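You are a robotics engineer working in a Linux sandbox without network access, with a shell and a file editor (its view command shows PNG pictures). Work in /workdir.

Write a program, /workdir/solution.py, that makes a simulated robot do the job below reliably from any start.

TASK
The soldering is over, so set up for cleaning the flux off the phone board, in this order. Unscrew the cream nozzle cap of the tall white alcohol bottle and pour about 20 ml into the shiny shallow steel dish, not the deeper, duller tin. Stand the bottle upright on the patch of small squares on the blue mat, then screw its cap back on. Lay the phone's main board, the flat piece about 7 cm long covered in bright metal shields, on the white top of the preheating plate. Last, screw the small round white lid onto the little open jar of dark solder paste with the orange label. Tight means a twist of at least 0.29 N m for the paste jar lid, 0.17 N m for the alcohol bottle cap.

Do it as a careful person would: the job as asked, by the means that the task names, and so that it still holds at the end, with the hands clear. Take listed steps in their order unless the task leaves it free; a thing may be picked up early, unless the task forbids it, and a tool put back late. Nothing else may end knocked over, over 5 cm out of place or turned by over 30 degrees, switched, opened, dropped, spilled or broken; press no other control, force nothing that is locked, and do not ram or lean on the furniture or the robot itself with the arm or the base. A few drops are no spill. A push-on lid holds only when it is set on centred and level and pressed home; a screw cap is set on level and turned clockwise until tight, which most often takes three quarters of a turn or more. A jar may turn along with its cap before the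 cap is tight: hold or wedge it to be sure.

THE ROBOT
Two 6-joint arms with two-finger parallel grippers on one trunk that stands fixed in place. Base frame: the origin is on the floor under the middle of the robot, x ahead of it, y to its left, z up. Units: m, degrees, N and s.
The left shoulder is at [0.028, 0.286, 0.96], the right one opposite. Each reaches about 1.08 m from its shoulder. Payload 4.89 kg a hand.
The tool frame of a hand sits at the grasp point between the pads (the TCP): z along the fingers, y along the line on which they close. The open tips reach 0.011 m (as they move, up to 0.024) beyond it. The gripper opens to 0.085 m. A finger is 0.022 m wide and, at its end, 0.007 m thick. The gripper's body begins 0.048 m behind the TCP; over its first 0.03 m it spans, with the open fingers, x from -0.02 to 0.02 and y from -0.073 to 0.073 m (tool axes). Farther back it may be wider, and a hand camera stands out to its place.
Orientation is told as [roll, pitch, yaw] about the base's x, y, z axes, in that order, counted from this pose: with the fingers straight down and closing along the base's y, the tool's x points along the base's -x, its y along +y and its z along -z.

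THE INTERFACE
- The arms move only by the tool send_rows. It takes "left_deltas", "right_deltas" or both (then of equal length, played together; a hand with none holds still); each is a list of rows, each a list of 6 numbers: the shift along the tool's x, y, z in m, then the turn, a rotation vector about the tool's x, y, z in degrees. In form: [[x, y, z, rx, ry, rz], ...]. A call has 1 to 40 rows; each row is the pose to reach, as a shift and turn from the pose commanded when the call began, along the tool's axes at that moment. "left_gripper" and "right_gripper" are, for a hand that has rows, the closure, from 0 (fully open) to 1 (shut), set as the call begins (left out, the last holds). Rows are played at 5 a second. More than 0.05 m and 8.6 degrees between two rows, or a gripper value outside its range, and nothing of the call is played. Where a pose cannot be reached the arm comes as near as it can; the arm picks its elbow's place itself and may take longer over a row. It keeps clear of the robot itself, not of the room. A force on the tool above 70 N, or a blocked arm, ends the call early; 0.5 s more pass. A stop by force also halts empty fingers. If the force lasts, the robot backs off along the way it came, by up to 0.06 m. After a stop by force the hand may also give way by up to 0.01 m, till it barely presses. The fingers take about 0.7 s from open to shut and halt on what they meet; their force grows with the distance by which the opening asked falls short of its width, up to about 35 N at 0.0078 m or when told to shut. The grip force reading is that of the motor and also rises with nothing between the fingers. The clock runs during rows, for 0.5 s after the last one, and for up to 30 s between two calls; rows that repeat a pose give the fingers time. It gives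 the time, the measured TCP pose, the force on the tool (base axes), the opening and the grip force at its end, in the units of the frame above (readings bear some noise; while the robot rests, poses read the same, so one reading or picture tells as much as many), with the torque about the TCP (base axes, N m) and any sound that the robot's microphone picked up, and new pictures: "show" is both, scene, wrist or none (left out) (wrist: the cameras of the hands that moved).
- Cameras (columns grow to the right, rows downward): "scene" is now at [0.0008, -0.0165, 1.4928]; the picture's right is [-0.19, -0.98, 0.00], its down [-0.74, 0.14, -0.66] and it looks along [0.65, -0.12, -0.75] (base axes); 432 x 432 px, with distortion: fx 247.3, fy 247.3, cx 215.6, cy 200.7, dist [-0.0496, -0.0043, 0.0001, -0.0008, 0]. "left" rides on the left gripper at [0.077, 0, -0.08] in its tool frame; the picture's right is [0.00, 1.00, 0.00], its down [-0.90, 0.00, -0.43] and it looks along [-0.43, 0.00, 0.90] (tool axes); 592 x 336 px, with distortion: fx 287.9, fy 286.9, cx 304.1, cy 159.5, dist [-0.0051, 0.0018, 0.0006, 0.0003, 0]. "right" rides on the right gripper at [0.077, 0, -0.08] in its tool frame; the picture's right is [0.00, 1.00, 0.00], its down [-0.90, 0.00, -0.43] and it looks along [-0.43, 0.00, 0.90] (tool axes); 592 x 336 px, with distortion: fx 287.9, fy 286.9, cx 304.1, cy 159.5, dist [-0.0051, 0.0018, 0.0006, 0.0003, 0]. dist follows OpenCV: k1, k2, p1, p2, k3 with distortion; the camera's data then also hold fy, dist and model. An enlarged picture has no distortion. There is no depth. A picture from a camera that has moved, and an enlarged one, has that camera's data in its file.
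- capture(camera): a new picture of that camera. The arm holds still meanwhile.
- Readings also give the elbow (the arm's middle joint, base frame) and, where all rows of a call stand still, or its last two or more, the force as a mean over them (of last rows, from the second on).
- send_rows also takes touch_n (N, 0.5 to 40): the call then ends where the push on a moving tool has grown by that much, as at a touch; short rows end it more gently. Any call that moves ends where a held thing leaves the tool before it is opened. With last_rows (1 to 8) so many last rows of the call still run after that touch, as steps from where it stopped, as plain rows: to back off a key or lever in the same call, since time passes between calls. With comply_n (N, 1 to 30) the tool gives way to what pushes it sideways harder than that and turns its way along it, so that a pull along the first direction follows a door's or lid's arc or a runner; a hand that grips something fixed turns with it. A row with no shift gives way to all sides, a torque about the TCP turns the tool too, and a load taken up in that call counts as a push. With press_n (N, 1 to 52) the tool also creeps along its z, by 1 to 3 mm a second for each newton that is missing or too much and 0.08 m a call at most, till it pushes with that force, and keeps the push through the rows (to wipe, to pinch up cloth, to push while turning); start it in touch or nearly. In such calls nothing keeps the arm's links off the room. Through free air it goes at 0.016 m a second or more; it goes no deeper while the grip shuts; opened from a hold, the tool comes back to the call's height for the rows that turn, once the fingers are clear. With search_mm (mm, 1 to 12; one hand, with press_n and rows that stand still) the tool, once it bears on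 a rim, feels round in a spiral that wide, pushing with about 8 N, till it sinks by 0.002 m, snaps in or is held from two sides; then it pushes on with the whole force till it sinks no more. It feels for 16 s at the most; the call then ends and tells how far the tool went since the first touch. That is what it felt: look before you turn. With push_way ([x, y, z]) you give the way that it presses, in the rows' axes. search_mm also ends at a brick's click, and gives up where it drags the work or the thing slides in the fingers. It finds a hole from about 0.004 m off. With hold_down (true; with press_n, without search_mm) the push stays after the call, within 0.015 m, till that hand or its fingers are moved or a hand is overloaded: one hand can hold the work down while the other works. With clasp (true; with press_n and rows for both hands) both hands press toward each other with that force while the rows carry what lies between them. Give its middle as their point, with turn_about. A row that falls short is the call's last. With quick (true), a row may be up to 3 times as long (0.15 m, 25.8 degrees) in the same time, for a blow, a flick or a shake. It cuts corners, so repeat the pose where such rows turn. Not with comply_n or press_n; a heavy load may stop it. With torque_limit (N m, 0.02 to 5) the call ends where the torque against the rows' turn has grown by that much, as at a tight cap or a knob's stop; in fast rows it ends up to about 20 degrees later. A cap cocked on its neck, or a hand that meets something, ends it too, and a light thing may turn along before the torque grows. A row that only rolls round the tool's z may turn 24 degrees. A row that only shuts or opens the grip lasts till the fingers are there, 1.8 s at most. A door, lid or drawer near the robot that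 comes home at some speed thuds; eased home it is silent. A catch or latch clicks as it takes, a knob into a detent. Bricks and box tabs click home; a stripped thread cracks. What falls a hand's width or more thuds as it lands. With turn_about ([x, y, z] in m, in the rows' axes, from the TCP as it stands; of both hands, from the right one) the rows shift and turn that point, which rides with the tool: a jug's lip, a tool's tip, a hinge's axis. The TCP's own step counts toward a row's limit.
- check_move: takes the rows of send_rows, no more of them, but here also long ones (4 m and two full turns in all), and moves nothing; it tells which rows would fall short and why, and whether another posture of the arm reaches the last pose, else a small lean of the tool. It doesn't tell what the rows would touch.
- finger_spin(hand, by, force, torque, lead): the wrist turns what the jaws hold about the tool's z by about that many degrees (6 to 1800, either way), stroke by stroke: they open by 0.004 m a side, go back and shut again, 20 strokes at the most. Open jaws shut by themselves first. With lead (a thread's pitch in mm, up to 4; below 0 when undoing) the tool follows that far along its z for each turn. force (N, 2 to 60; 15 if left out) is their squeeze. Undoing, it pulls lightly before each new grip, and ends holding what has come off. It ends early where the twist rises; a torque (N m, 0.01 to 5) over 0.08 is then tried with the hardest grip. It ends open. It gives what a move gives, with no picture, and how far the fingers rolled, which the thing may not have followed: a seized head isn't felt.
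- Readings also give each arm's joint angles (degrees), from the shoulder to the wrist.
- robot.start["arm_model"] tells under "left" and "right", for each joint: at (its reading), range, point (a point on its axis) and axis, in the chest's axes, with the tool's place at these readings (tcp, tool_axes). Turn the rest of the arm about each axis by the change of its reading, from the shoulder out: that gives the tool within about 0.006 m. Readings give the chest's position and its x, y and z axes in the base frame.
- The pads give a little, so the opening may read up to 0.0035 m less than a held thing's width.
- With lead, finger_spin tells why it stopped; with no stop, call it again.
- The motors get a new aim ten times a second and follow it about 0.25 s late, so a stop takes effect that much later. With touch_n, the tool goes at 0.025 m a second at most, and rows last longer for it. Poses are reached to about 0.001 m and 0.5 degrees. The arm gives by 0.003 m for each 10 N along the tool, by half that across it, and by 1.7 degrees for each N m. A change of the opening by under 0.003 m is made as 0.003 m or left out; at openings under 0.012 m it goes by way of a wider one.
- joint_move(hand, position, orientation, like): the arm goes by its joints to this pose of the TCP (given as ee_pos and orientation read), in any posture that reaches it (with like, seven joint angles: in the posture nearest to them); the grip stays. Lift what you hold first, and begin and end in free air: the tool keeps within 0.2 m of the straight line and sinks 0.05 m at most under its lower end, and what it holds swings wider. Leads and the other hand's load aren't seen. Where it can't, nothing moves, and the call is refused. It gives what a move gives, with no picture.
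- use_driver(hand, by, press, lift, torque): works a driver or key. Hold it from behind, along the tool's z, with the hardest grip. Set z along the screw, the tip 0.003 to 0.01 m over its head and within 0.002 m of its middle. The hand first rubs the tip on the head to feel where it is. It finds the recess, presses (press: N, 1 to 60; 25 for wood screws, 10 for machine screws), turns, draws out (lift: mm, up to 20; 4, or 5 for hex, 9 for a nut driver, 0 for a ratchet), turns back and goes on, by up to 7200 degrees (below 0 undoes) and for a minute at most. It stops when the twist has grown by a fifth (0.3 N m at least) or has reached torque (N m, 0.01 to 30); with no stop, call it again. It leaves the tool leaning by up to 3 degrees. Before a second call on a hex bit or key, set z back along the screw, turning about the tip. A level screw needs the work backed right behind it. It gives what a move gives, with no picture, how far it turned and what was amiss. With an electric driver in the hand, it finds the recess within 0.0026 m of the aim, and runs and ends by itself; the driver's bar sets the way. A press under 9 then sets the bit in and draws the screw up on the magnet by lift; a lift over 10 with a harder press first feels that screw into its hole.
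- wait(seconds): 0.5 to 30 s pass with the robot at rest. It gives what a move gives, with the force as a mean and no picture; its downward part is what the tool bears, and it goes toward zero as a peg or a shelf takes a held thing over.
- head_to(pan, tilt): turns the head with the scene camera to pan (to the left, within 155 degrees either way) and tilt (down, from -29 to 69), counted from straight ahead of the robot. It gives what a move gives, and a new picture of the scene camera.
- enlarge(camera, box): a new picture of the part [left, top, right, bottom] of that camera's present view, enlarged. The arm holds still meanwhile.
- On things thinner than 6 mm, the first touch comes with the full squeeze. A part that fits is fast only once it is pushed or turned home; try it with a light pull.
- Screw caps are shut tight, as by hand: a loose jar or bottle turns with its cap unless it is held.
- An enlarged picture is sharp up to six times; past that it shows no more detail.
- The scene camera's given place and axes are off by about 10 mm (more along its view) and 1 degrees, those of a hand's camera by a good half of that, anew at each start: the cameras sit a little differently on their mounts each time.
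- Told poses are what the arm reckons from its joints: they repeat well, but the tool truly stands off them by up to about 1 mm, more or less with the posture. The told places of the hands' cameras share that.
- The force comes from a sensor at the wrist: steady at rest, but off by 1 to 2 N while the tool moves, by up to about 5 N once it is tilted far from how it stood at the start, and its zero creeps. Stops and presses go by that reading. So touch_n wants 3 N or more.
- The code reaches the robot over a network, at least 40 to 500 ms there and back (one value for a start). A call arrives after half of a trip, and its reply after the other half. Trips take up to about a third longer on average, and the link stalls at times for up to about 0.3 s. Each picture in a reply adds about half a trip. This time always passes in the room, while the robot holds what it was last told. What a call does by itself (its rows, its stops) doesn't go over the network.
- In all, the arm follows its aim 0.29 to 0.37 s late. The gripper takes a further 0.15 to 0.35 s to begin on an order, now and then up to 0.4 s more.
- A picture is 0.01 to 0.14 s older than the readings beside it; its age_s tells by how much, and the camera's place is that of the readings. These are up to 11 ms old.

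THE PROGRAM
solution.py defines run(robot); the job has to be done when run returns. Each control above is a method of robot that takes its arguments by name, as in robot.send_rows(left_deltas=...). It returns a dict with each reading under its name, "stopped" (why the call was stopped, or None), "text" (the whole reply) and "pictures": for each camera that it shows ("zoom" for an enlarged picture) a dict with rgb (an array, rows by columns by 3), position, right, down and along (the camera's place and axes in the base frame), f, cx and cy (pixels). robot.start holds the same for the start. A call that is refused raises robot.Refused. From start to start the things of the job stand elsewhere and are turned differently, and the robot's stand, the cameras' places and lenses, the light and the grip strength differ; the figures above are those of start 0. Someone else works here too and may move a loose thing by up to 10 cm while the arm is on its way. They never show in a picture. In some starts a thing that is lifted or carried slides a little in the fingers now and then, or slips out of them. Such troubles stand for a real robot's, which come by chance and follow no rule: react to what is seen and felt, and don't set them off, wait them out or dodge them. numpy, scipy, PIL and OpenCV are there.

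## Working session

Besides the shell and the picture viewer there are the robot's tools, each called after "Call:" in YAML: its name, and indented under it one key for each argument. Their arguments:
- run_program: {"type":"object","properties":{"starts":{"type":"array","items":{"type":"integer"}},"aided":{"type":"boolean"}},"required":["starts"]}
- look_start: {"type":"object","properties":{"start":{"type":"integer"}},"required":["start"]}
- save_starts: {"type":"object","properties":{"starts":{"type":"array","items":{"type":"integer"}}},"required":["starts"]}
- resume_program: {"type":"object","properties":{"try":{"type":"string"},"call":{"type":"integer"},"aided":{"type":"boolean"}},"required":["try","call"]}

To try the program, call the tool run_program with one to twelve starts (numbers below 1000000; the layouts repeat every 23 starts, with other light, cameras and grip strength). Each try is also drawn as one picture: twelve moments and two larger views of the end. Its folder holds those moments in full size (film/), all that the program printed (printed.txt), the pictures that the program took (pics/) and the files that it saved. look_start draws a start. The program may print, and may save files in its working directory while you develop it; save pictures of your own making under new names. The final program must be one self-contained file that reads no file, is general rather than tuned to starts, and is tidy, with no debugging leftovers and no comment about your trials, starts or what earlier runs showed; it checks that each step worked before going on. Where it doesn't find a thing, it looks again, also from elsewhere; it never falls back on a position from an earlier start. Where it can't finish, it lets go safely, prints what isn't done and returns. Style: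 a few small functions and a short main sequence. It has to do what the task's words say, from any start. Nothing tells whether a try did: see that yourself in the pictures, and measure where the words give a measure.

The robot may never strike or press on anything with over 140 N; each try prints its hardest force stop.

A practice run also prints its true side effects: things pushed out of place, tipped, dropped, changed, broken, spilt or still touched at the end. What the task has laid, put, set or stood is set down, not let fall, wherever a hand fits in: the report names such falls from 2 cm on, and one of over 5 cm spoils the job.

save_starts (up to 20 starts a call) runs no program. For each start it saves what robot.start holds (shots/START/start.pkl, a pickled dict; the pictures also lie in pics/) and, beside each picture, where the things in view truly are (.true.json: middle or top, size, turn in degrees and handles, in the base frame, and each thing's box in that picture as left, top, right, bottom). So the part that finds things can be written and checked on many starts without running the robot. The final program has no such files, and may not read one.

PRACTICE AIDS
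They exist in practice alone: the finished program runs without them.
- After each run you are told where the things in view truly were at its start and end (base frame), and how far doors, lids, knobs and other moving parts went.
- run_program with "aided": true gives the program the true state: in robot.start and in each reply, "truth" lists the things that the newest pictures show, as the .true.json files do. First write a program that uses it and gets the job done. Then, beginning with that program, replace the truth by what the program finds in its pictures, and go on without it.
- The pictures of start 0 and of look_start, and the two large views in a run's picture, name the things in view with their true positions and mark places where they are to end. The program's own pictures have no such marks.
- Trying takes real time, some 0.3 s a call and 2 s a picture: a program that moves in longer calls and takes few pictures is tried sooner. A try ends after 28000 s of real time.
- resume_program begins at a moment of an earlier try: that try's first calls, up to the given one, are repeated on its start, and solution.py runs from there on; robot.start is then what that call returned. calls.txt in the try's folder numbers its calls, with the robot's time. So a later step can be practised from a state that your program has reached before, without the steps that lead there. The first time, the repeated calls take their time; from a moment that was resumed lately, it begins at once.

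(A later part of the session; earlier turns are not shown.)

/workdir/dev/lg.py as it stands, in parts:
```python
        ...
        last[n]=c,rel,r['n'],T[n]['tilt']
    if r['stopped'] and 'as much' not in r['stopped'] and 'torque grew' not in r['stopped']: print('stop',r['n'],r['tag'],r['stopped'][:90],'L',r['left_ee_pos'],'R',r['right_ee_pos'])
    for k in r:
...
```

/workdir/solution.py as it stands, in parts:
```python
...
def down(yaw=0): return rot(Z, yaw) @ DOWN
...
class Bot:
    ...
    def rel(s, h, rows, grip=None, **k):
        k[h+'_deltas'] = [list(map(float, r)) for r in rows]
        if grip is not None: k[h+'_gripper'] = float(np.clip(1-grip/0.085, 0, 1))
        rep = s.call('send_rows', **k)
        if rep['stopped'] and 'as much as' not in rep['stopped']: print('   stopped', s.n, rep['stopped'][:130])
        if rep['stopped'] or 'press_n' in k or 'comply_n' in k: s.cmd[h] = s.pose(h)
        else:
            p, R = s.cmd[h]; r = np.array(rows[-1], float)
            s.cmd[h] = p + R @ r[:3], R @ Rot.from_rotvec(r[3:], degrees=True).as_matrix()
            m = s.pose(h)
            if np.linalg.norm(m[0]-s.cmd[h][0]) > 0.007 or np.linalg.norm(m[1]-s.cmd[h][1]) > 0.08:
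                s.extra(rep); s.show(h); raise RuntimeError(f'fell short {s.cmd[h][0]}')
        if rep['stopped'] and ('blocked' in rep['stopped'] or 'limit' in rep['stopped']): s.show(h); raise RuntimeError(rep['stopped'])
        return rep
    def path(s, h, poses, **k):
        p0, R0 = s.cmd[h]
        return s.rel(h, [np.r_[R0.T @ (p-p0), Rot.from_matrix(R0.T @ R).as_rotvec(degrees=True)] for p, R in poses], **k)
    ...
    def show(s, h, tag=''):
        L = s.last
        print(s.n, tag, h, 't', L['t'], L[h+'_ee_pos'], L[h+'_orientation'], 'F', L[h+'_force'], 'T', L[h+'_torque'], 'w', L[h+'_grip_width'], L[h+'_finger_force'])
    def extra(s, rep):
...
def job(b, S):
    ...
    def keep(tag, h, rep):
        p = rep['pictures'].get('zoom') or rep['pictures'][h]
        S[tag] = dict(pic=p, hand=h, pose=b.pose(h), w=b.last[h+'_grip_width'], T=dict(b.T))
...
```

View /workdir/dev/m.png

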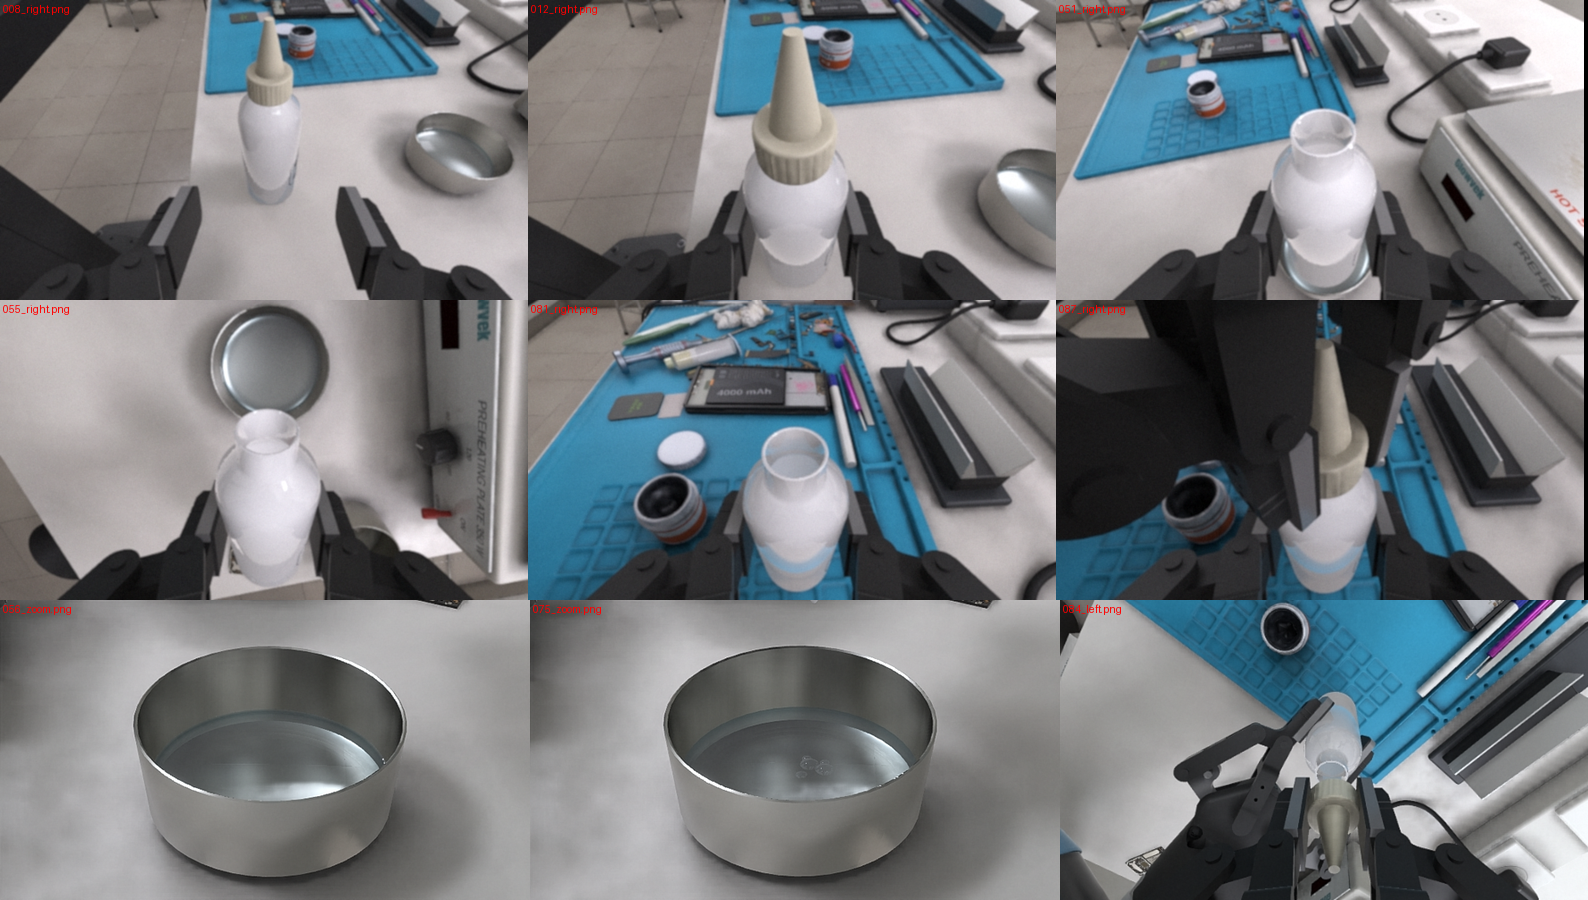

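```bash
cd /workdir/dev; cat > sol.py <<'E'
"""Sets a repair bench up for cleaning the flux off a phone board.

Units are metres and degrees, in the base frame. A hand's attitude is its bearing (the way its
camera side faces, and its fingers when they are not upright) and its dip (of the fingers below
level). Things are found by fitting their outlines to the pictures of the hand cameras.
"""
import itertools
from collections import namedtuple

import cv2
import numpy as np
from scipy.spatial.transform import Rotation

X, Y, Z = np.eye(3)
TABLE, MAT, PLATE = 0.750, 0.753, 0.829
CRUISE = 0.95
DOWN, SIDEWAYS = 90, 24
BOTTLE_WIDTH, CAP_WIDTH, BOARD_WIDTH, LID_WIDTH, JAR_WIDTH = 0.038, 0.0245, 0.0385, 0.0355, 0.033
MOUTH_HEIGHT = 0.106
DOSE, ML_PER_METRE, ML_PER_DEGREE = 20, 3420, 3.5


class Trouble(Exception):
    """A step did not work."""


class Slipped(Trouble):
    """The fingers do not hold what they should."""


def check(condition, complaint):
    if not condition:
        raise Trouble(complaint)


# ---------------------------------------------------------------- geometry

def at(place, z):
    return np.array([place[0], place[1], z])


def apart(a, b):
    return np.hypot(*(a[:2] - b[:2]))


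def heading(bearing):
    angle = np.radians(bearing)
    return np.stack([np.cos(angle), np.sin(angle), 0 * angle], -1)


def bearing_of(way):
    return np.degrees(np.arctan2(way[1], way[0]))


def tool_axes(orientation):
    return Rotation.from_euler('xyz', orientation, degrees=True).as_matrix() * [-1, 1, -1]


def hand_axes(bearing, dip):
    return tool_axes([0, 90 - dip, bearing - 180])


# ---------------------------------------------------------------- seeing

CAMERA_PLACE = np.array([0.077, 0, -0.08])
CAMERA_AXES = np.array([[0, 1, 0], [-0.9026, 0, -0.4305], [-0.4305, 0, 0.9026]])
LIGHT, RED, BLUE = np.array([[1 / 3, 1 / 3, 1 / 3], [1, -1, 0], [0, -1, 1]])
ROUND = heading(np.arange(0, 360, 10))


class View:
    """A hand camera's picture, read at points of the room."""

    def __init__(self, picture, tool, mount=np.zeros(6), white=200):
        self.picture, self.tool = picture, tool
        axes = tool[1] @ Rotation.from_rotvec(-mount[3:]).as_matrix()
        self.eye = tool[0] + axes @ (CAMERA_PLACE - mount[:3])
        self.axes = CAMERA_AXES @ axes.T
        self.rgb = cv2.GaussianBlur(np.float32(picture['rgb'] / white), (0, 0), 0.8)

    def pixel_size(self, point):
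        return np.linalg.norm(point - self.eye) / self.picture['f']

    def pixels(self, points):
        lens = self.picture
        seen = (points - self.eye) @ self.axes.T
        x, y = (np.clip(seen[..., i] / np.maximum(seen[..., 2], 1e-3), -2, 2) for i in (0, 1))
        k1, k2, p1, p2, _ = lens.get('dist', np.zeros(5))
        r2 = x * x + y * y
        scale = 1 + r2 * (k1 + r2 * k2) + 2 * (p1 * y + p2 * x)
        return (lens['f'] * (x * scale + p2 * r2) + lens['cx'],
                lens.get('fy', lens['f']) * (y * scale + p1 * r2) + lens['cy'])

    def colour(self, points):
        u, v = (np.float32(a).reshape(-1, points.shape[-2]) for a in self.pixels(points))
        return cv2.remap(self.rgb, u, v, cv2.INTER_LINEAR, borderValue=[np.nan] * 3).reshape(points.shape)

    def step(self, points, outward):
        """The colour inside an outline less the colour outside it."""
        return np.nan_to_num(self.colour(points - outward) - self.colour(points + outward))

    def shade(self, points):
        """Mean lightness, redness and blueness of each set of points."""
        rgb = self.colour(points).mean(1)
        light = rgb @ LIGHT
        return light, rgb @ RED / (light + 0.03), rgb @ BLUE / (light + 0.03)

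    def ring(self, places, radius, top, bottom=None):
        """The outline of an upright cylinder, or a level circle, over each place."""
        centres = places[:, None, :3]
        far = ((centres - self.eye) * ROUND).sum(-1, keepdims=True) > -radius
        return centres + radius * ROUND + np.where(far, top, top if bottom is None else bottom) * Z


def soft(x, scale):
    return x / np.hypot(x, scale)


def ramp(x, zero, one):
    return np.nan_to_num(np.clip((x - zero) / (one - zero), 0, 1))


def polygon(corners, places, spacing):
    """Points and outward normals along clockwise corners (mm), laid at each [x, y, z, turn]."""
    sides = [(np.array(a), np.subtract(b, a)) for a, b in zip(corners, corners[1:])]
    marks = np.array([(a + t * d, [-d[1], d[0]] / np.hypot(*d)) for a, d in sides
                      for t in np.linspace(0, 1, int(np.hypot(*d) / spacing) + 2)[1:-1]])
    turned = marks @ np.stack([heading(places[:, 3]), heading(places[:, 3] + 90)], 1)[:, None]
    return places[:, None, :3] + turned[:, :, 0] / 1000, turned[:, :, 1]


def like_bottle(view, places, gap):
    """The cream collar of the nozzle cap."""
    edge = soft(-view.step(view.ring(places, 0.0122, 0.108, 0.095), gap * ROUND) @ BLUE, 0.04).mean(1)
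    light, red, blue = view.shade(view.ring(places, 0.007, 0.106, 0.100))
    return edge * ramp(light, 0.3, 0.45) * ramp(-blue, 0.015, 0.04) * ramp(np.abs(red), 0.09, 0.05)


def like_mouth(view, places, gap):
    """The thin bright rim of the open bottle."""
    inner, rim, outer = (view.colour(view.ring(places, 0.0085 + side * max(gap, 0.0008), MOUTH_HEIGHT)) @ LIGHT
                         for side in (-1, 0, 1))
    return np.nan_to_num(soft(rim - inner, 0.05) + soft(rim - outer, 0.05)).mean(1) / 2


def like_dish(view, places, gap):
    """A wide, low rim round a steel-blue floor."""
    rim = view.ring(places, 0.0352, 0.028)
    across, along = (np.abs(view.step(rim, gap * way) @ LIGHT) for way in (ROUND, np.cross(Z, ROUND)))
    _, red, blue = view.shade(view.ring(places, 0.014, 0.017))
    return soft(across - along, 0.08).mean(1) * ramp(-red, 0.005, 0.025) * ramp(blue - red, 0.3, 0.2)


def like_jar(view, places, gap):
    """Dark paste inside a white rim."""
    paste, rim = (view.colour(view.ring(places, r, 0.031)) for r in (0.0137 - gap, 0.0137 + min(gap, 0.001)))
    light, _, _ = view.shade(view.ring(places, 0.008, 0.031))
    return soft(np.nan_to_num(rim - paste) @ X, 0.25).mean(1) * ramp(light, 0.5, 0.3)


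def like_lid(view, places, gap):
    """A white disc on the blue mat."""
    edge = soft(view.step(view.ring(places, 0.0177, 0.007, 0), gap * ROUND) @ RED, 0.15).mean(1)
    light, red, _ = view.shade(view.ring(places, 0.009, 0.0075))
    return edge * ramp(light, 0.5, 0.7) * ramp(np.abs(red), 0.15, 0.08)


def like_board(view, places, gap):
    """The dark edge of the board, with its three tabs."""
    corners = [(-19.5, -22), (-19.5, 30.7), (7.5, 30.7), (7.5, 27), (20, 26), (19.7, 19), (7.5, 19), (7.5, 10.5),
               (20, 10), (19.4, -6.5), (7.5, -6.5), (7.5, -25), (14, -26.5), (14, -30.7), (-18, -30.7)]
    points, outward = polygon(corners, places, 5.5)
    return soft(-view.step(points + 0.001 * Z, gap * outward) @ Z, 0.15).mean(1)


def like_patch(view, places, gap):
    """The end of the blue mat that bears the patch of small squares."""
    points, outward = polygon([(147, 60), (147, -60), (-143, -60), (-143, 60)], places, 15)
    return soft(-view.step(points, gap * outward) @ RED, 0.1).mean(1)


def like_plate(view, places, gap):
    """The white top of the preheating plate."""
    points, outward = polygon([(-58, -98), (-58, 98), (58, 98), (58, -98), (-58, -98)], places, 15)
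    light, _, _ = view.shade(view.ring(places, 0.045, 0))
    return soft(view.step(points, gap * outward) @ LIGHT, 0.05).mean(1) * ramp(light, 0.6, 0.8)


Kind = namedtuple('Kind', 'like level enough turns', defaults=[(0,)])
KINDS = {
    'patch': Kind(like_patch, MAT, 0.4),
    'lid': Kind(like_lid, MAT, 0.48),
    'jar': Kind(like_jar, MAT, 0.55),
    'bottle': Kind(like_bottle, TABLE, 0.5),
    'mouth': Kind(like_mouth, TABLE, 0.45),
    'dish': Kind(like_dish, TABLE, 0.5),
    'board': Kind(like_board, TABLE, 0.53, range(0, 360, 15)),
    'plate': Kind(like_plate, PLATE, 0.55),
}


def climb(score, guess, basis, steps):
    """Improves a guess on ever finer grids along the rows of basis."""
    grid = np.array(list(itertools.product(range(-3, 4), repeat=len(basis)))) @ basis
    for step in steps:
        tries = guess + grid * step
        scores = score(tries, step)
        guess = tries[np.argmax(scores)]
    return guess, scores.max()


def search(kind, views, centre, span):
    """The [x, y, z, turn] within span of centre where the three best views agree most, and how well."""
    def score(places, step):
        parts = np.array_split(places, len(places) // 4000 + 1)
        each = [np.concatenate([kind.like(view, part, max(step, 0.0005, 1.2 * view.pixel_size(centre)))
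                                for part in parts]) for view in views]
        return np.sort(each, 0)[-3:].mean(0)

    spacing = min(0.004, span / 5)
    shifts = np.arange(-span, span, spacing)
    places = np.array(list(itertools.product(shifts, shifts, [0], kind.turns))) + np.r_[centre, 0]
    scores = score(places, 0.75 * spacing)
    basis = np.diag([1, 1, 0, 2000])[[0, 1, 3] if len(kind.turns) > 1 else [0, 1]]
    found = []
    for _ in range(4):
        guess = places[np.argmax(scores)]
        scores[np.linalg.norm((places - guess) * [1, 1, 0, 0.0003], axis=1) < 2.5 * spacing] = -1
        found.append(climb(score, guess, basis, spacing * np.array([0.38, 0.18, 0.08, 0.03])))
    return max(found, key=lambda result: result[1])


def fit_mount(views):
    """How the camera sits on its mount (shift and turn), from the outline of the open fingers."""
    edges = [([10, 43.5, 9.3], [10, 48.5, 9.3], [0.8, 0, 0.6]), ([11, 49.3, 3], [11, 49.3, 7], Y),
             ([-4, 42.5, 11], [5, 42.5, 11], -Y), ([-10.5, 42.5, -12], [-10.5, 42.5, 3], -Y)]
    points = np.concatenate([np.linspace(a, b, 6) / 1000 for a, b, _ in edges])
    normals = np.repeat([normal for _, _, normal in edges], 6, axis=0)
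    points, normals = (np.concatenate([a, a * [1, -1, 1]]) for a in (points, normals))
    tcp, axes = views[0].tool
    brightest = View(dict(views[0].picture, rgb=np.max([view.picture['rgb'] for view in views], 0)), (tcp, axes))

    def score(mounts, step):
        moved = points + mounts[:, None, :3] + np.cross(mounts[:, None, 3:], points)
        return soft(-brightest.step(tcp + moved @ axes.T, max(step, 0.0005) * normals @ axes.T) @ LIGHT, 0.2).mean(1)

    basis = np.array([[0.8, 0, 0.6, 0, 0, 0], [0, 1, 0, 0, 0, 0], [-1.2, 0, 1.6, 0, 0, 0], [0, 0, 0, -3, 0, 4]])
    return climb(score, np.zeros(6), basis, 0.004 * 0.7 ** np.arange(12))[0]


def fit_white(views):
    """The colour in which a camera shows the white bench."""
    rgb = np.concatenate([view.picture['rgb'][::4, ::4].reshape(-1, 3) for view in views]) + 1.0
    grey = rgb[(rgb.max(1) < 245) & (rgb.max(1) < 1.25 * rgb.min(1))]
    white = grey[grey[:, 1] > np.percentile(grey[:, 1], 70)]
    return np.median(white[:, 1]) * np.median(white / white[:, 1:2], 0)


def liquid_level(view, dish):
    """The height up to which the alcohol tints the far wall of the dish."""
    heights = np.arange(0.005, 0.024, 0.0001)[:, None, None]
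    wall = heading(bearing_of(dish - view.eye) + np.r_[-45:-10, 10:45])
    _, red, blue = view.shade(dish + wall * (0.0318 + 0.085 * heights) + heights * Z)
    fall = np.convolve(blue - red, np.repeat([-1, 0, 1], [12, 1, 12]), 'valid')
    return heights.ravel()[12 + np.argmax(fall)]


# ---------------------------------------------------------------- moving

class Link:
    """The robot, with its latest readings and the pose that each hand was last told."""

    def __init__(self, robot):
        self.robot, self.readings = robot, dict(robot.start)
        self.told = {hand: self.pose(hand) for hand in ('left', 'right')}

    def pose(self, hand):
        return np.array(self.readings[f'{hand}_ee_pos']), tool_axes(self.readings[f'{hand}_orientation'])

    def call(self, control, **arguments):
        reply = getattr(self.robot, control)(**arguments)
        self.readings.update(reply)
        if reply.get('stopped'):
            self.told = {hand: self.pose(hand) for hand in self.told}
        return reply


class Arm:
    """One arm with its gripper and camera."""

    def __init__(self, link, hand):
        self.link, self.hand = link, hand
        self.side = 1 if hand == 'left' else -1
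        self.mount, self.white = np.zeros(6), 200

    def read(self, name):
        return np.array(self.link.readings[f'{self.hand}_{name}'])

    @property
    def place(self):
        return self.link.told[self.hand][0]

    @property
    def bearing(self):
        lowest = -25 if self.hand == 'left' else 5
        return (bearing_of(self.link.told[self.hand][1][:, 1]) + 90 - lowest) % 360 + lowest

    @property
    def dip(self):
        up, _, along = self.link.told[self.hand][1][2]
        return np.degrees(np.arctan2(-along, up))

    def side_bearing(self, place):
        """The bearing at which the arm reaches a place from the side with its wrist high and straight."""
        way = place[:2] - [0.06, 0.42 * self.side]
        swing = np.degrees(np.arccos(min(1, 0.355 / np.hypot(*way))))
        return bearing_of(way) - swing + 360 if self.hand == 'left' else bearing_of(way) + swing - 15

    def follow(self, poses, **options):
        """Plays poses as rows; true if a touch or a twist that was asked for ended them."""
        origin, axes = self.link.told[self.hand]
        rows = [np.r_[axes.T @ (place - origin), Rotation.from_matrix(axes.T @ turned).as_rotvec(degrees=True)].tolist()
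                for place, turned in poses]
        stopped = self.link.call('send_rows', **{f'{self.hand}_deltas': rows}, **options)['stopped']
        if not stopped:
            self.link.told[self.hand] = place, axes = poses[-1]
            tcp, turned = self.link.pose(self.hand)
            check(np.linalg.norm(tcp - place) < 0.008 and np.linalg.norm(turned - axes) < 0.1,
                  f'the {self.hand} arm fell short')
        elif 'left the tool' in stopped:
            raise Slipped(f'something slipped from the {self.hand} hand')
        else:
            check('as much as' in stopped or 'torque grew' in stopped, stopped)
        return bool(stopped)

    def move(self, place=None, bearing=None, dip=None, pace=0.04, swing=7, **options):
        """Goes straight, by at most pace and swing a row; what is left out stays as it is."""
        start = np.r_[self.place, self.bearing, self.dip]
        end = np.r_[self.place if place is None else place, self.bearing if bearing is None else bearing,
                    self.dip if dip is None else dip]
        rows = int(max(np.linalg.norm((end - start)[:3]) / pace, np.linalg.norm((end - start)[3:]) / swing)) + 1
        poses = [(pose[:3], hand_axes(*pose[3:])) for pose in np.linspace(start, end, rows + 1)[1:]]
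        return any(self.follow(poses[first:first + 40], **options) for first in range(0, rows, 40))

    def lift_to(self, z, pace=0.02):
        if z > self.place[2] + 0.001:
            self.move(at(self.place, z), pace=pace)

    def travel(self, place, bearing=None, dip=None, pace=0.04):
        """Goes up, across and down."""
        self.lift_to(place[2])
        self.move(at(place, self.place[2]), bearing, dip, pace)
        self.move(place, pace=0.025)

    def touch_down(self, expected):
        """Lowers the hand till it bears; gives how far above the expected height that is."""
        if not self.move(at(self.place, expected + 0.01), pace=0.005, touch_n=5):
            self.move(at(self.place, expected - 0.012), pace=0.001, touch_n=4)
        return self.place[2] - expected

    def park(self):
        self.lift_to(CRUISE)
        self.move([0.52, 0.38 * self.side, 1.04], 180, DOWN)

    def grip(self, width):
        self.follow([self.link.told[self.hand]], **{f'{self.hand}_gripper': 1 - width / 0.085})

    def holds(self):
        return self.read('grip_width') > 0.005 and self.read('finger_force') > 1

    def check_hold(self, width):
        if not self.holds() or abs(self.read('grip_width') - width) > 0.003:
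            raise Slipped(f'the {self.hand} hand has no proper hold')

    def grasp(self, width, squeeze=0.012):
        self.grip(width - squeeze)
        self.check_hold(width)

    def look(self, box=None):
        """A view from the hand's camera, of an enlarged part if a box is given."""
        if box is None:
            picture = self.link.call('capture', camera=self.hand)['pictures'][self.hand]
        else:
            picture = self.link.call('enlarge', camera=self.hand, box=box)['pictures']['zoom']
        return View(picture, self.link.pose(self.hand), self.mount, self.white)

    def look_from(self, place, bearing=None, dip=None):
        self.move(place, bearing, dip)
        self.move()
        return self.look()


# ---------------------------------------------------------------- finding things

class Bench:
    """The two arms, and where each thing was last seen."""

    def __init__(self, robot):
        link = Link(robot)
        self.left, self.right = Arm(link, 'left'), Arm(link, 'right')
        self.places, self.turns = {}, {}

    def ground(self, place):
        """The place set down on the mat or on the bare bench, whichever is under it."""
        x, y, _ = place - self.places['patch']
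        return at(place, MAT if abs(x) < 0.145 and y > -0.06 else TABLE)

    def spot(self, name, views, centre, span, ease=1):
        """Notes the thing's place if the views show it near centre."""
        kind = KINDS[name]
        found, score = search(kind, views, centre, span)
        if score < ease * kind.enough:
            return False
        self.places[name], self.turns[name] = found[:3], found[3]
        return True

    def survey(self, arm, names):
        """Calibrates an arm's camera and finds the things on its half of the bench."""
        views = []
        stations = [(0.55, 0.2, DOWN), (0.45, 0.2, DOWN), (0.45, 0, DOWN), (0.55, 0, DOWN), (0.62, 0.04, 110), (0.64, 0.16, 110)]
        for bearing in (180, 140, 220):
            views += [arm.look_from([x, y * arm.side, 1.04], bearing, dip) for x, y, dip in stations]
            arm.mount, arm.white = fit_mount(views), fit_white(views)
            views = [View(view.picture, view.tool, arm.mount, arm.white) for view in views]
            names = [name for name in names if not self.spot(
                name, views, np.array([0.8 if name == 'plate' else 0.55, 0.11 * arm.side, KINDS[name].level]), 0.2)]
            if not names:
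                break
        arm.park()
        check(not names, f'not found: {", ".join(names)}')

    def find(self, arm, name):
        """Finds a thing again from where the hand is, else from several places higher up."""
        last, here = self.places[name], arm.place
        views = [arm.look()]
        if not (self.spot(name, views, last, 0.012) or self.spot(name, views, last, 0.13)):
            arm.lift_to(CRUISE)
            views = [arm.look_from(at(here, 1.02) + 0.06 * heading(way)) for way in range(0, 360, 90)]
            check(self.spot(name, views, last, 0.2), f'the {name} is not to be seen')
        self.places[name] = self.ground(self.places[name])
        return self.places[name]

    def approach(self, arm, name, bearing, dip, stations):
        """Brings the hand to a thing by stations (back, up), following it if it has been moved."""
        def station(back, up):
            return self.places[name] - back * heading(bearing()) + up * Z

        def arrives(back, up):
            bumped = arm.move(station(back, up), bearing(), pace=0.01, touch_n=10)
            return not bumped and self.spot(name, [arm.look()], self.places[name], 0.008, ease=0.7)

        for _ in range(5):
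            expected = self.places[name]
            arm.travel(station(*stations[0]), bearing(), dip)
            if apart(self.find(arm, name), expected) > 0.015:
                continue
            if all(arrives(*stop) for stop in stations[1:]):
                arm.move(station(*stations[-1]), bearing())
                return self.places[name]
        raise Trouble(f'the hand could not get to the {name}')


# ---------------------------------------------------------------- threads

def unscrew(arm, width, middle):
    """Turns a cap off stroke by stroke, till a light pull lifts it."""
    for _ in range(10):
        arm.grasp(width)
        arm.move(arm.place + 0.0007 * Z, middle + 45, swing=6)
        seat = arm.place
        if not arm.move(seat + 0.008 * Z, pace=0.001, touch_n=4):
            arm.lift_to(CRUISE)
            return arm.check_hold(width)
        arm.move(seat)
        arm.grip(width + 0.009)
        arm.move(bearing=middle - 45)
    raise Trouble('the cap does not come off')


def regrip(arm, width, bearing):
    arm.move(at(arm.place, arm.read('ee_pos')[2]))
    arm.grip(width + 0.009)
    arm.move(bearing=bearing)
    arm.grasp(width)


def screw(arm, width, first, last, twist, strokes):
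    """Turns a cap down in strokes from one bearing to another; true once it resists with that twist."""
    slack = arm.read('torque')[2]
    for stroke in range(strokes):
        if stroke:
            regrip(arm, width, first)
        for _ in range(4):
            start, top = arm.bearing, at(arm.place, arm.read('ee_pos')[2] - 0.002)
            helix = [(top - (start - bearing) * 1e-5 * Z, hand_axes(bearing, DOWN))
                     for bearing in np.linspace(start, last, int(abs(start - last) / 5) + 2)]
            stopped = arm.follow(helix, torque_limit=float(max(twist + slack - arm.read('torque')[2], 0.08)))
            if arm.read('torque')[2] - slack > twist:
                return True
            if not stopped:
                break
    return False


# ---------------------------------------------------------------- the job

def open_bottle(bench):
    left, right = bench.left, bench.right
    right.grip(0.065)
    bench.approach(right, 'bottle', lambda: right.side_bearing(bench.places['bottle']), SIDEWAYS,
                   [(0.1, 0.17), (0.07, 0.09), (0.008, 0.056)])
    right.grasp(BOTTLE_WIDTH)
    left.grip(CAP_WIDTH + 0.012)
    bottle = bench.approach(left, 'bottle', lambda: right.bearing - 45, DOWN, [(0, 0.22), (0, 0.165), (0, 0.12)])
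    unscrew(left, CAP_WIDTH, right.bearing)
    left.move(at(bottle + 0.12 * heading(right.bearing), 0.97))
    check(bench.spot('mouth', [right.look()], bottle, 0.006), 'the bottle does not look open')
    bench.arm_offset = bottle - bench.places['mouth']


def pouring_pose(dish, bearing, tilt):
    """The hand's pose that tips the bottle by tilt with its lip over the dish and its body clear of the rim."""
    lip_in_hand = hand_axes(0, SIDEWAYS).T @ [0.017, 0, MOUTH_HEIGHT - 0.056]
    rise = max(MOUTH_HEIGHT * np.cos(np.radians(tilt)), 0) + 0.0105 * np.sin(np.radians(tilt))
    axes = hand_axes(bearing, SIDEWAYS + tilt)
    return dish - 0.008 * heading(bearing) + (0.045 + rise) * Z - axes @ lip_in_hand, axes


def tip_bottle(arm, dish, tilt, rest=0):
    now = arm.dip - SIDEWAYS
    poses = [pouring_pose(dish, arm.bearing, step) for step in np.linspace(now, tilt, int(abs(tilt - now) / 6) + 3)[1:]]
    arm.follow(poses + poses[-1:] * rest)


def line_up(bench):
    """Brings the bottle over the dish and the left camera beside it; gives the dish's box in that camera."""
    left, right = bench.left, bench.right
    for _ in range(4):
        dish = bench.places['dish']
        bearing = left.side_bearing(dish + 0.2 * Y)
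        left.travel(at(dish - 0.21 * heading(bearing), 0.97), bearing, SIDEWAYS)
        right.travel(pouring_pose(dish, right.side_bearing(dish), 0)[0], right.side_bearing(dish), pace=0.025)
        left.move(at(left.place, 0.835), pace=0.025)
        tip_bottle(right, dish, 40)
        if apart(bench.find(left, 'dish'), dish) < 0.01 and left.place[2] < 0.9:
            u, v = left.look().pixels(dish + 0.02 * Z + 0.045 * np.r_[ROUND + 0.25 * Z, ROUND])
            return [int(u.min()), max(int(v.min()), 0), int(u.max()), int(v.max())]
        tip_bottle(right, dish, 0)
    raise Trouble('the bottle could not be brought over the dish')


def pour(bench):
    """Tips the bottle in ever smaller steps till the level in the dish has risen by the dose."""
    left, right = bench.left, bench.right
    first_level, poured = None, 0
    for _ in range(3):
        box = line_up(bench)
        dish, tilt = bench.places['dish'], 50
        while tilt < 112 and bench.spot('dish', [view := left.look(box)], dish, 0.008, ease=0.7):
            level = liquid_level(view, bench.places['dish'])
            first_level = first_level or level
            poured = (level - first_level) * ML_PER_METRE
            if poured > DOSE - 1:
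                break
            tilt += np.clip((DOSE - poured) / ML_PER_DEGREE, 0.5, 3)
            tip_bottle(right, dish, tilt, rest=8)
        tip_bottle(right, dish, 0)
        if poured > DOSE - 1 or tilt >= 112:
            break
    check(poured > 0.8 * DOSE, f'only about {poured:.0f} ml went into the dish')


def stand_bottle(bench):
    left, right = bench.left, bench.right
    patch = bench.places['patch']
    left.lift_to(CRUISE)
    for _ in range(3):
        left.look_from(at(patch + 0.16 * Y, 0.98), 90, DOWN)
        others = [bench.find(left, name) for name in ('jar', 'lid')]
        left.park()
        spots = [patch + [x, -0.018, 0] for x in np.linspace(-0.058, 0.058, 21)]
        spot = max(spots, key=lambda s: min(0.11, *(apart(s, other) for other in others)) - 0.05 * apart(s, patch))
        bearing = right.side_bearing(spot)
        grip = spot - 0.008 * heading(bearing) + 0.056 * Z
        right.travel(grip + 0.045 * Z, bearing, pace=0.025)
        if abs(right.touch_down(grip[2])) < 0.011:
            right.grip(BOTTLE_WIDTH + 0.008)
            right.move(grip)
            right.grasp(BOTTLE_WIDTH)
            return check(bench.spot('mouth', [right.look()], spot, 0.01), 'the bottle does not look upright')
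        right.lift_to(grip[2] + 0.045)
    raise Trouble('there is no room on the patch')


def cap_bottle(bench):
    left, right = bench.left, bench.right
    bottle = bench.places['bottle'] = bench.places['mouth'] + bench.arm_offset
    left.travel(bottle + 0.15 * Z, right.bearing + 45, DOWN)
    left.check_hold(CAP_WIDTH)
    left.look(), right.look()
    check(abs(left.touch_down(bottle[2] + 0.12)) < 0.006, 'the cap does not go over the neck')
    check(screw(left, CAP_WIDTH, right.bearing + 45, right.bearing - 45, 0.33, 8), 'the cap does not get tight')
    left.grip(0.04)
    left.park()
    right.grip(0.065)
    right.move(right.place - 0.07 * heading(right.bearing) + 0.035 * Z, pace=0.015)
    check(bench.spot('bottle', [right.look()], bottle, 0.008), 'the bottle does not stand with its cap on')
    right.lift_to(CRUISE)


def lay_board(bench):
    right = bench.right
    plate = bench.places['plate']
    right.grip(0.048)
    board = bench.approach(right, 'board', lambda: (bench.turns['board'] - 20) % 180 + 110, DOWN,
                           [(0, 0.19), (0, 0.075), (0, 0.032)])
    check(abs(right.touch_down(board[2] + 0.021)) < 0.004, 'the fingers do not reach the bench')
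    right.move(right.place + 0.0002 * Z)
    right.grasp(BOARD_WIDTH, squeeze=0.0017)
    right.lift_to(right.place[2] + 0.018, pace=0.006)
    right.check_hold(BOARD_WIDTH)
    right.travel(plate + 0.046 * Z, 180, pace=0.03)
    right.check_hold(BOARD_WIDTH)
    check(abs(right.touch_down(plate[2] + 0.022)) < 0.01, 'the plate is not under the board')
    right.grip(0.055)
    right.lift_to(0.92)
    check(bench.spot('board', [right.look_from(at(plate, 0.96))], plate, 0.02, ease=0.7), 'the board is not on the plate')
    right.park()


def close_jar(bench):
    left, right = bench.left, bench.right
    bottle = bench.places['bottle']

    def away(name):
        return np.clip((bearing_of(bench.places[name] - bottle) + 30) % 360 - 30, 30, 270)

    left.grip(0.048)
    bench.approach(left, 'lid', lambda: away('lid'), DOWN, [(0, 0.19), (0, 0.07), (0, 0.0242)])
    left.grasp(LID_WIDTH, squeeze=0.003)
    jar = bench.approach(left, 'jar', lambda: away('jar') + 22, DOWN, [(0.035, 0.072), (0.02, 0.07)])
    left.check_hold(LID_WIDTH)
    left.move(at(jar, left.place[2]), pace=0.01)
    check(abs(left.touch_down(jar[2] + 0.051)) < 0.006, 'the lid does not go onto the jar')
    first = left.bearing
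    left.grasp(LID_WIDTH)
    screw(left, LID_WIDTH, first, first - 44, 0.3, 3)
    rest, turn = left.read('ee_pos'), left.bearing
    across = heading(right.side_bearing(jar) + 90)
    gap = (jar - bottle) @ across
    meeting = rest + 0.04 * Z + across * np.sign(gap) * max(0.11 - abs(gap), 0)
    bearing = right.side_bearing(meeting)
    left.lift_to(meeting[2], pace=0.008)
    left.move(meeting, pace=0.02)
    left.move(bearing=bearing + 40)
    right.grip(0.055)
    right.travel(at(meeting - 0.08 * heading(bearing), 0.825), bearing, 22)
    right.look()
    right.move(meeting - 0.011 * heading(bearing) - 0.043 * Z, pace=0.012)
    right.grasp(JAR_WIDTH)
    check(screw(left, LID_WIDTH, bearing + 40, bearing - 40, 0.48, 8), 'the lid does not get tight')
    regrip(left, LID_WIDTH, bearing + 40)
    right.grip(0.055)
    right.move(at(meeting - 0.08 * heading(bearing), 0.83), pace=0.015)
    right.look()
    right.park()
    left.move(bearing=turn)
    left.move(at(rest, left.place[2]), pace=0.02)
    check(abs(left.touch_down(rest[2])) < 0.008, 'the jar does not come down on the mat')
    left.grip(0.05)
    left.park()


def look_round(bench):
    bench.left.park()
    bench.right.park()
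    bench.survey(bench.left, ['patch', 'lid', 'jar'])
    bench.survey(bench.right, ['bottle', 'dish', 'board', 'plate'])


def run(robot):
    bench = Bench(robot)
    steps = [look_round, open_bottle, pour, stand_bottle, cap_bottle, lay_board, close_jar]
    for step in steps:
        step(bench)
E
cat > harness.py <<'E'


# ======== development harness (not part of the solution)
import pickle as _pk, sys as _sys, time as _time, traceback as _tb
_run, _search, _level, _mount, _white = run, search, liquid_level, fit_mount, fit_white
_LOG = []
def _where():
    f, names = _sys._getframe(2), []
    while f:
        if f.f_globals is globals() and not f.f_code.co_name.startswith(('_', '<')) and f.f_code.co_name not in ('call', 'run', 'follow'): names.append(f'{f.f_code.co_name}:{f.f_lineno}')
        f = f.f_back
    return names[::-1]
class _Proxy:
    n = 0
    def __init__(s, robot): s.r = robot; s.start = robot.start; s.Refused = robot.Refused
    def __getattr__(s, name):
        def _call(**k):
            rep = getattr(s.r, name)(**k); _Proxy.n += 1
            for p in (rep.get('pictures') or {}).values(): p['n'] = _Proxy.n
            _LOG.append(dict(kind='call', n=_Proxy.n, name=name, where=_where(), args={a: (v[-1], len(v)) if a.endswith('deltas') else v for a, v in k.items()},
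                             extra=[l for l in rep['text'].split('\n') if not l.startswith(('left_', 'right_', 'chest', 'head', 't:', 'truth'))],
                             **{a: v for a, v in rep.items() if a not in ('pictures', 'text')}))
            return rep
        return _call
def search(kind, views, centre, span):
    t = _time.process_time(); found, score = _search(kind, views, centre, span)
    _LOG.append(dict(kind='search', n=_Proxy.n, name=kind.like.__name__[5:], where=_where(), views=[(v.picture.get('n'), v.tool) for v in views], centre=centre, span=span, found=found, score=score, cpu=_time.process_time() - t))
    return found, score
def _logged(kind, f):
    def _g(*a):
        v = f(*a); _LOG.append(dict(kind=kind, n=_Proxy.n, value=v)); return v
    return _g
liquid_level, fit_mount, fit_white = _logged('level', _level), _logged('mount', _mount), _logged('white', _white)
def run(robot):
    try: _run(_Proxy(robot))
    except Exception as e:
        print('EXC', repr(e)[:150], [f'{f.name}:{f.lineno}' for f in _tb.extract_tb(e.__traceback__)][2:])
        _LOG.append(dict(kind='exc', n=_Proxy.n, value=_tb.format_exc()))
    _pk.dump(_LOG, open('log.pkl', 'wb'))
E
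cat > mk.sh <<'E'
#!/bin/bash
cd /workdir/dev; cat sol.py harness.py "$@" > /workdir/solution.py; python -c "import sys; sys.path.insert(0,'/workdir'); import solution"
E
./mk.sh; cat ../runs/011_start0/calls.txt | head -12
```

```text
1 3.4 s send_rows
2 6.6 s send_rows
3 10.6 s send_rows
4 13.5 s send_rows
5 14.8 s send_rows
6 16.3 s send_rows
7 18.3 s send_rows
8 20.7 s send_rows
9 20.9 s capture
10 24.3 s send_rows
11 25.8 s send_rows
12 28.3 s send_rows
```

Call:
run_program:
  starts: [0,1,2,3]
  aided: true

```text
start 0: the program ran to its end; ended at 151 s after 83 calls; force stops 0; side effects: alcohol bottle is still touched; alcohol bottle/cap is still touched; picture: runs/018_start0/film.png
truly, at the start (base frame, m): alcohol bottle middle [0.468, -0.113, 0.803], turned 81.0 degrees; steel dipping dish middle [0.625, -0.109, 0.764], turned -157.0 degrees; mat screw grid top [0.549, 0.074, 0.753], turned -90.0 degrees; phone main board middle [0.57, -0.258, 0.751], turned -22.0 degrees; preheating plate top top [0.805, -0.16, 0.829], turned -90.0 degrees; solder paste jar middle [0.532, 0.082, 0.768], turned -82.0 degrees; scrap shield middle [0.655, -0.274, 0.755], turned 0.0 degrees; scrap tin middle [0.655, -0.26, 0.768], turned -90.0 degrees; phone battery middle [0.567, 0.22, 0.76], turned -91.0 degrees; opened phone middle [0.579, 0.218, 0.757], turned -91.0 degrees; paste jar lid middle [0.52, 0.14, 0.757], turned -90.0 degrees; marker pen middle [0.653, 0.172, 0.757], turned -1.0 degrees; scrap shield middle [0.643, -0.253, 0.755], turned -120.0 degrees; marker pen cap middle [0.653, 0.222, 0.757], turned -1.0 degrees; scrap shield middle [0.667, -0.253, 0.755], turned 120.0 degrees; purple screwdriver middle [0.671, 0.203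, 0.757], turned 2.0 degrees
truly, at the end (base frame, m): alcohol bottle middle [0.468, -0.113, 0.805], turned 81.0 degrees; steel dipping dish middle [0.625, -0.109, 0.764], turned -157.0 degrees; mat screw grid top [0.549, 0.074, 0.753], turned -90.0 degrees; phone main board middle [0.57, -0.258, 0.751], turned -22.0 degrees; preheating plate top top [0.805, -0.16, 0.829], turned -90.0 degrees; solder paste jar middle [0.532, 0.082, 0.768], turned -82.0 degrees; alcohol bottle cap middle [0.512, -0.002, 0.968], turned 80.0 degrees; scrap tin middle [0.655, -0.26, 0.768], turned -90.0 degrees; paste jar lid middle [0.52, 0.14, 0.757], turned -90.0 degrees; plate temperature dial middle [0.72, -0.184, 0.779], turned to 0.0 degrees (shut 0.0, open 270.0); plastic pry pick middle [0.495, 0.2, 0.753], turned -90.0 degrees; stencil case middle [0.462, 0.2, 0.754], turned -90.0 degrees; marker pen middle [0.653, 0.172, 0.757], turned -1.0 degrees; phone battery middle [0.567, 0.22, 0.76], turned -91.0 degrees; opened phone middle [0.579, 0.218, 0.757], turned -91.0 degrees; earpiece speaker middle [0.504, 0.248, 0.754], turned -89.0 degrees
truly, parts that move: focus knob turns from -300 (shut) to 300 (open) degrees: -0.2 at the start, -0.2 to -0.2 on the way, -0.2 at the end; preheating plate switch turns from 0 (shut) to 44 (open) degrees: -0 at the start, -0 to -0 on the way, -0 at the end; tweezers arm turns from 0 (shut) to 3 (open) degrees: -0 at the start, -0 to -0 on the way, -0 at the end; plate temperature dial turns from 0 (shut) to 270 (open) degrees: 0 at the start, 0 to 0 on the way, 0 at the end
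EXC Trouble('the bottle does not look open') ['open_bottle:517', 'check:33']

start 1: the program ran to its end; ended at 133 s after 83 calls; force stops 0; side effects: alcohol bottle is still touched; alcohol bottle/cap is still touched; picture: runs/018_start1/film.png
truly, at the start (base frame, m): alcohol bottle middle [0.499, -0.096, 0.803], turned 145.0 degrees; steel dipping dish middle [0.618, -0.066, 0.764], turned 57.0 degrees; mat screw grid top [0.549, 0.124, 0.753], turned -90.0 degrees; phone main board middle [0.548, -0.175, 0.751], turned -141.0 degrees; preheating plate top top [0.805, -0.11, 0.829], turned -90.0 degrees; solder paste jar middle [0.427, 0.158, 0.769], turned 32.0 degrees; alcohol bottle cap middle [0.499, -0.096, 0.865], turned 145.0 degrees; phone battery middle [0.567, 0.27, 0.76], turned -91.0 degrees; opened phone middle [0.579, 0.268, 0.757], turned -91.0 degrees; marker pen middle [0.653, 0.222, 0.757], turned -1.0 degrees; marker pen cap middle [0.653, 0.272, 0.757], turned -1.0 degrees; purple screwdriver middle [0.671, 0.253, 0.757], turned 2.0 degrees; tweezers arm middle [0.677, 0.261, 0.757], turned to -0.0 degrees (shut 0.0, open 3.0); vibration motor middle [0.631, 0.307, 0.754], turned -90.0 degrees; tweezers middle [0.677, 0.268, 0.754], turned -177.0 degrees; paste jar lid middle [0.52, 0.19, 0.757], turned -90.0 degrees
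truly, at the end (base frame, m): alcohol bottle middle [0.499, -0.095, 0.805], turned 145.0 degrees; steel dipping dish middle [0.618, -0.066, 0.764], turned 57.0 degrees; mat screw grid top [0.549, 0.124, 0.753], turned -90.0 degrees; phone main board middle [0.548, -0.175, 0.751], turned -141.0 degrees; preheating plate top top [0.805, -0.11, 0.829], turned -90.0 degrees; solder paste jar middle [0.427, 0.158, 0.769], turned 32.0 degrees; alcohol bottle cap middle [0.537, 0.017, 0.97], turned 143.0 degrees; scrap shield middle [0.643, -0.203, 0.755], turned -120.0 degrees; scrap tin middle [0.655, -0.21, 0.768], turned -90.0 degrees; scrap shield middle [0.667, -0.203, 0.755], turned 120.0 degrees; scrap shield middle [0.655, -0.224, 0.755], turned 0.0 degrees; paste jar lid middle [0.52, 0.19, 0.757], turned -90.0 degrees; preheating plate middle [0.804, -0.11, 0.789], turned -90.0 degrees; marker pen middle [0.653, 0.222, 0.757], turned -1.0 degrees; preheating plate cord middle [0.781, 0.056, 0.766]; plastic pry pick middle [0.495, 0.25, 0.753], turned -90.0 degrees
truly, parts that move: tweezers arm turns from 0 (shut) to 3 (open) degrees: -0 at the start, -0 to -0 on the way, -0 at the end; preheating plate switch turns from 0 (shut) to 44 (open) degrees: -0 at the start, -0 to -0 on the way, -0 at the end; plate temperature dial turns from 0 (shut) to 270 (open) degrees: 0 at the start, 0 to 0 on the way, 0 at the end
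EXC Trouble('the bottle does not look open') ['open_bottle:517', 'check:33']

start 2: the program ran to its end; ended at 199 s after 101 calls; force stops 0; side effects: alcohol bottle is still touched; alcohol bottle/cap is still touched; picture: runs/018_start2/film.png
truly, at the start (base frame, m): alcohol bottle middle [0.453, -0.032, 0.803], turned 75.0 degrees; steel dipping dish middle [0.646, -0.078, 0.764], turned 130.0 degrees; mat screw grid top [0.549, 0.124, 0.753], turned -90.0 degrees; phone main board middle [0.575, 0.013, 0.751], turned 175.0 degrees; preheating plate top top [0.805, -0.11, 0.829], turned -90.0 degrees; solder paste jar middle [0.459, 0.108, 0.768], turned 164.0 degrees; preheating plate switch middle [0.717, -0.19, 0.775], turned to -0.0 degrees (shut 0.0, open 44.0); scrap tin middle [0.655, -0.21, 0.768], turned -90.0 degrees; plate temperature dial middle [0.72, -0.134, 0.779], turned to 0.0 degrees (shut 0.0, open 270.0); scrap shield middle [0.643, -0.203, 0.755], turned -120.0 degrees; scrap shield middle [0.655, -0.224, 0.755], turned 0.0 degrees; scrap shield middle [0.667, -0.203, 0.755], turned 120.0 degrees; preheating plate middle [0.804, -0.11, 0.789], turned -90.0 degrees; alcohol bottle cap middle [0.453, -0.032, 0.865], turned 75.0 degrees; flux syringe middle [0.512, 0.328, 0.762], turned 118.0 degrees; flux syringe cap middle [0.479, 0.31, 0.762], turned 118.0 degrees
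truly, at the end (base frame, m): alcohol bottle middle [0.454, -0.032, 0.806], turned 75.0 degrees; steel dipping dish middle [0.646, -0.078, 0.764], turned 130.0 degrees; mat screw grid top [0.549, 0.124, 0.753], turned -90.0 degrees; phone main board middle [0.575, 0.013, 0.751], turned 175.0 degrees; preheating plate top top [0.805, -0.11, 0.829], turned -90.0 degrees; solder paste jar middle [0.459, 0.108, 0.768], turned 164.0 degrees; alcohol bottle cap middle [0.475, 0.085, 0.969], turned 74.0 degrees; paste jar lid middle [0.52, 0.19, 0.757], turned -90.0 degrees; scrap tin middle [0.655, -0.21, 0.768], turned -90.0 degrees; stencil case middle [0.462, 0.25, 0.754], turned -90.0 degrees; plastic pry pick middle [0.495, 0.25, 0.753], turned -90.0 degrees; plate temperature dial middle [0.72, -0.134, 0.779], turned to 0.0 degrees (shut 0.0, open 270.0); phone battery middle [0.567, 0.27, 0.76], turned -91.0 degrees; opened phone middle [0.579, 0.268, 0.757], turned -91.0 degrees; earpiece speaker middle [0.504, 0.298, 0.754], turned -89.0 degrees; flux syringe cap middle [0.479, 0.31, 0.762], turned 118.0 degrees
truly, parts that move: preheating plate switch turns from 0 (shut) to 44 (open) degrees: -0 at the start, -0 to -0 on the way, -0 at the end; plate temperature dial turns from 0 (shut) to 270 (open) degrees: 0 at the start, 0 to 0 on the way, 0 at the end; tweezers arm turns from 0 (shut) to 3 (open) degrees: -0 at the start, -0 to -0 on the way, -0 at the end
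EXC Trouble('the bottle does not look open') ['open_bottle:517', 'check:33']

start 3: the program ran to its end; ended at 145 s after 83 calls; force stops 0; side effects: alcohol bottle is still touched; alcohol bottle/cap is still touched; picture: runs/018_start3/film.png
truly, at the start (base frame, m): alcohol bottle middle [0.635, -0.011, 0.803], turned 0.0 degrees; steel dipping dish middle [0.629, 0.08, 0.764], turned -127.0 degrees; mat screw grid top [0.549, 0.174, 0.753], turned -90.0 degrees; phone main board middle [0.475, -0.062, 0.751], turned 124.0 degrees; preheating plate top top [0.805, -0.06, 0.829], turned -90.0 degrees; solder paste jar middle [0.425, 0.165, 0.769], turned 52.0 degrees; phone battery middle [0.567, 0.32, 0.76], turned -91.0 degrees; opened phone middle [0.579, 0.318, 0.757], turned -91.0 degrees; flex cable middle [0.583, 0.389, 0.755], turned -90.0 degrees; flux syringe middle [0.512, 0.378, 0.762], turned 118.0 degrees; vibration motor middle [0.631, 0.357, 0.754], turned -90.0 degrees; marker pen cap middle [0.653, 0.322, 0.757], turned -1.0 degrees; coin motor middle [0.616, 0.405, 0.754], turned -90.0 degrees; proximity sensor middle [0.634, 0.387, 0.754], turned -90.0 degrees; charging board middle [0.577, 0.414, 0.754], turned -90.0 degrees; earpiece speaker middle [0.504, 0.348, 0.754], turned -89.0 degrees
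truly, at the end (base frame, m): alcohol bottle middle [0.635, -0.011, 0.806], turned 1.0 degrees; steel dipping dish middle [0.629, 0.08, 0.764], turned -127.0 degrees; mat screw grid top [0.549, 0.174, 0.753], turned -90.0 degrees; phone main board middle [0.475, -0.062, 0.751], turned 124.0 degrees; preheating plate top top [0.805, -0.06, 0.829], turned -90.0 degrees; solder paste jar middle [0.425, 0.165, 0.769], turned 52.0 degrees; alcohol bottle cap middle [0.654, 0.107, 0.969], turned 0.0 degrees; plate temperature dial middle [0.72, -0.084, 0.779], turned to 0.0 degrees (shut 0.0, open 270.0); scrap tin middle [0.655, -0.16, 0.768], turned -90.0 degrees; preheating plate switch middle [0.717, -0.14, 0.775], turned to -0.0 degrees (shut 0.0, open 44.0); preheating plate middle [0.804, -0.06, 0.789], turned -90.0 degrees; preheating plate cord middle [0.781, 0.106, 0.766]; marker pen middle [0.653, 0.272, 0.757], turned -1.0 degrees; iron stand middle [0.735, 0.265, 0.772], turned -90.0 degrees; preheating plate plug middle [0.875, 0.14, 0.792], turned -90.0 degrees; paste jar lid middle [0.52, 0.24, 0.757], turned -90.0 degrees
truly, parts that move: plate temperature dial turns from 0 (shut) to 270 (open) degrees: 0 at the start, 0 to 0 on the way, 0 at the end; preheating plate switch turns from 0 (shut) to 44 (open) degrees: -0 at the start, -0 to -0 on the way, -0 at the end; tweezers arm turns from 0 (shut) to 3 (open) degrees: -0 at the start, -0 to -0 on the way, -0 at the end
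EXC Trouble('the bottle does not look open') ['open_bottle:517', 'check:33']
```

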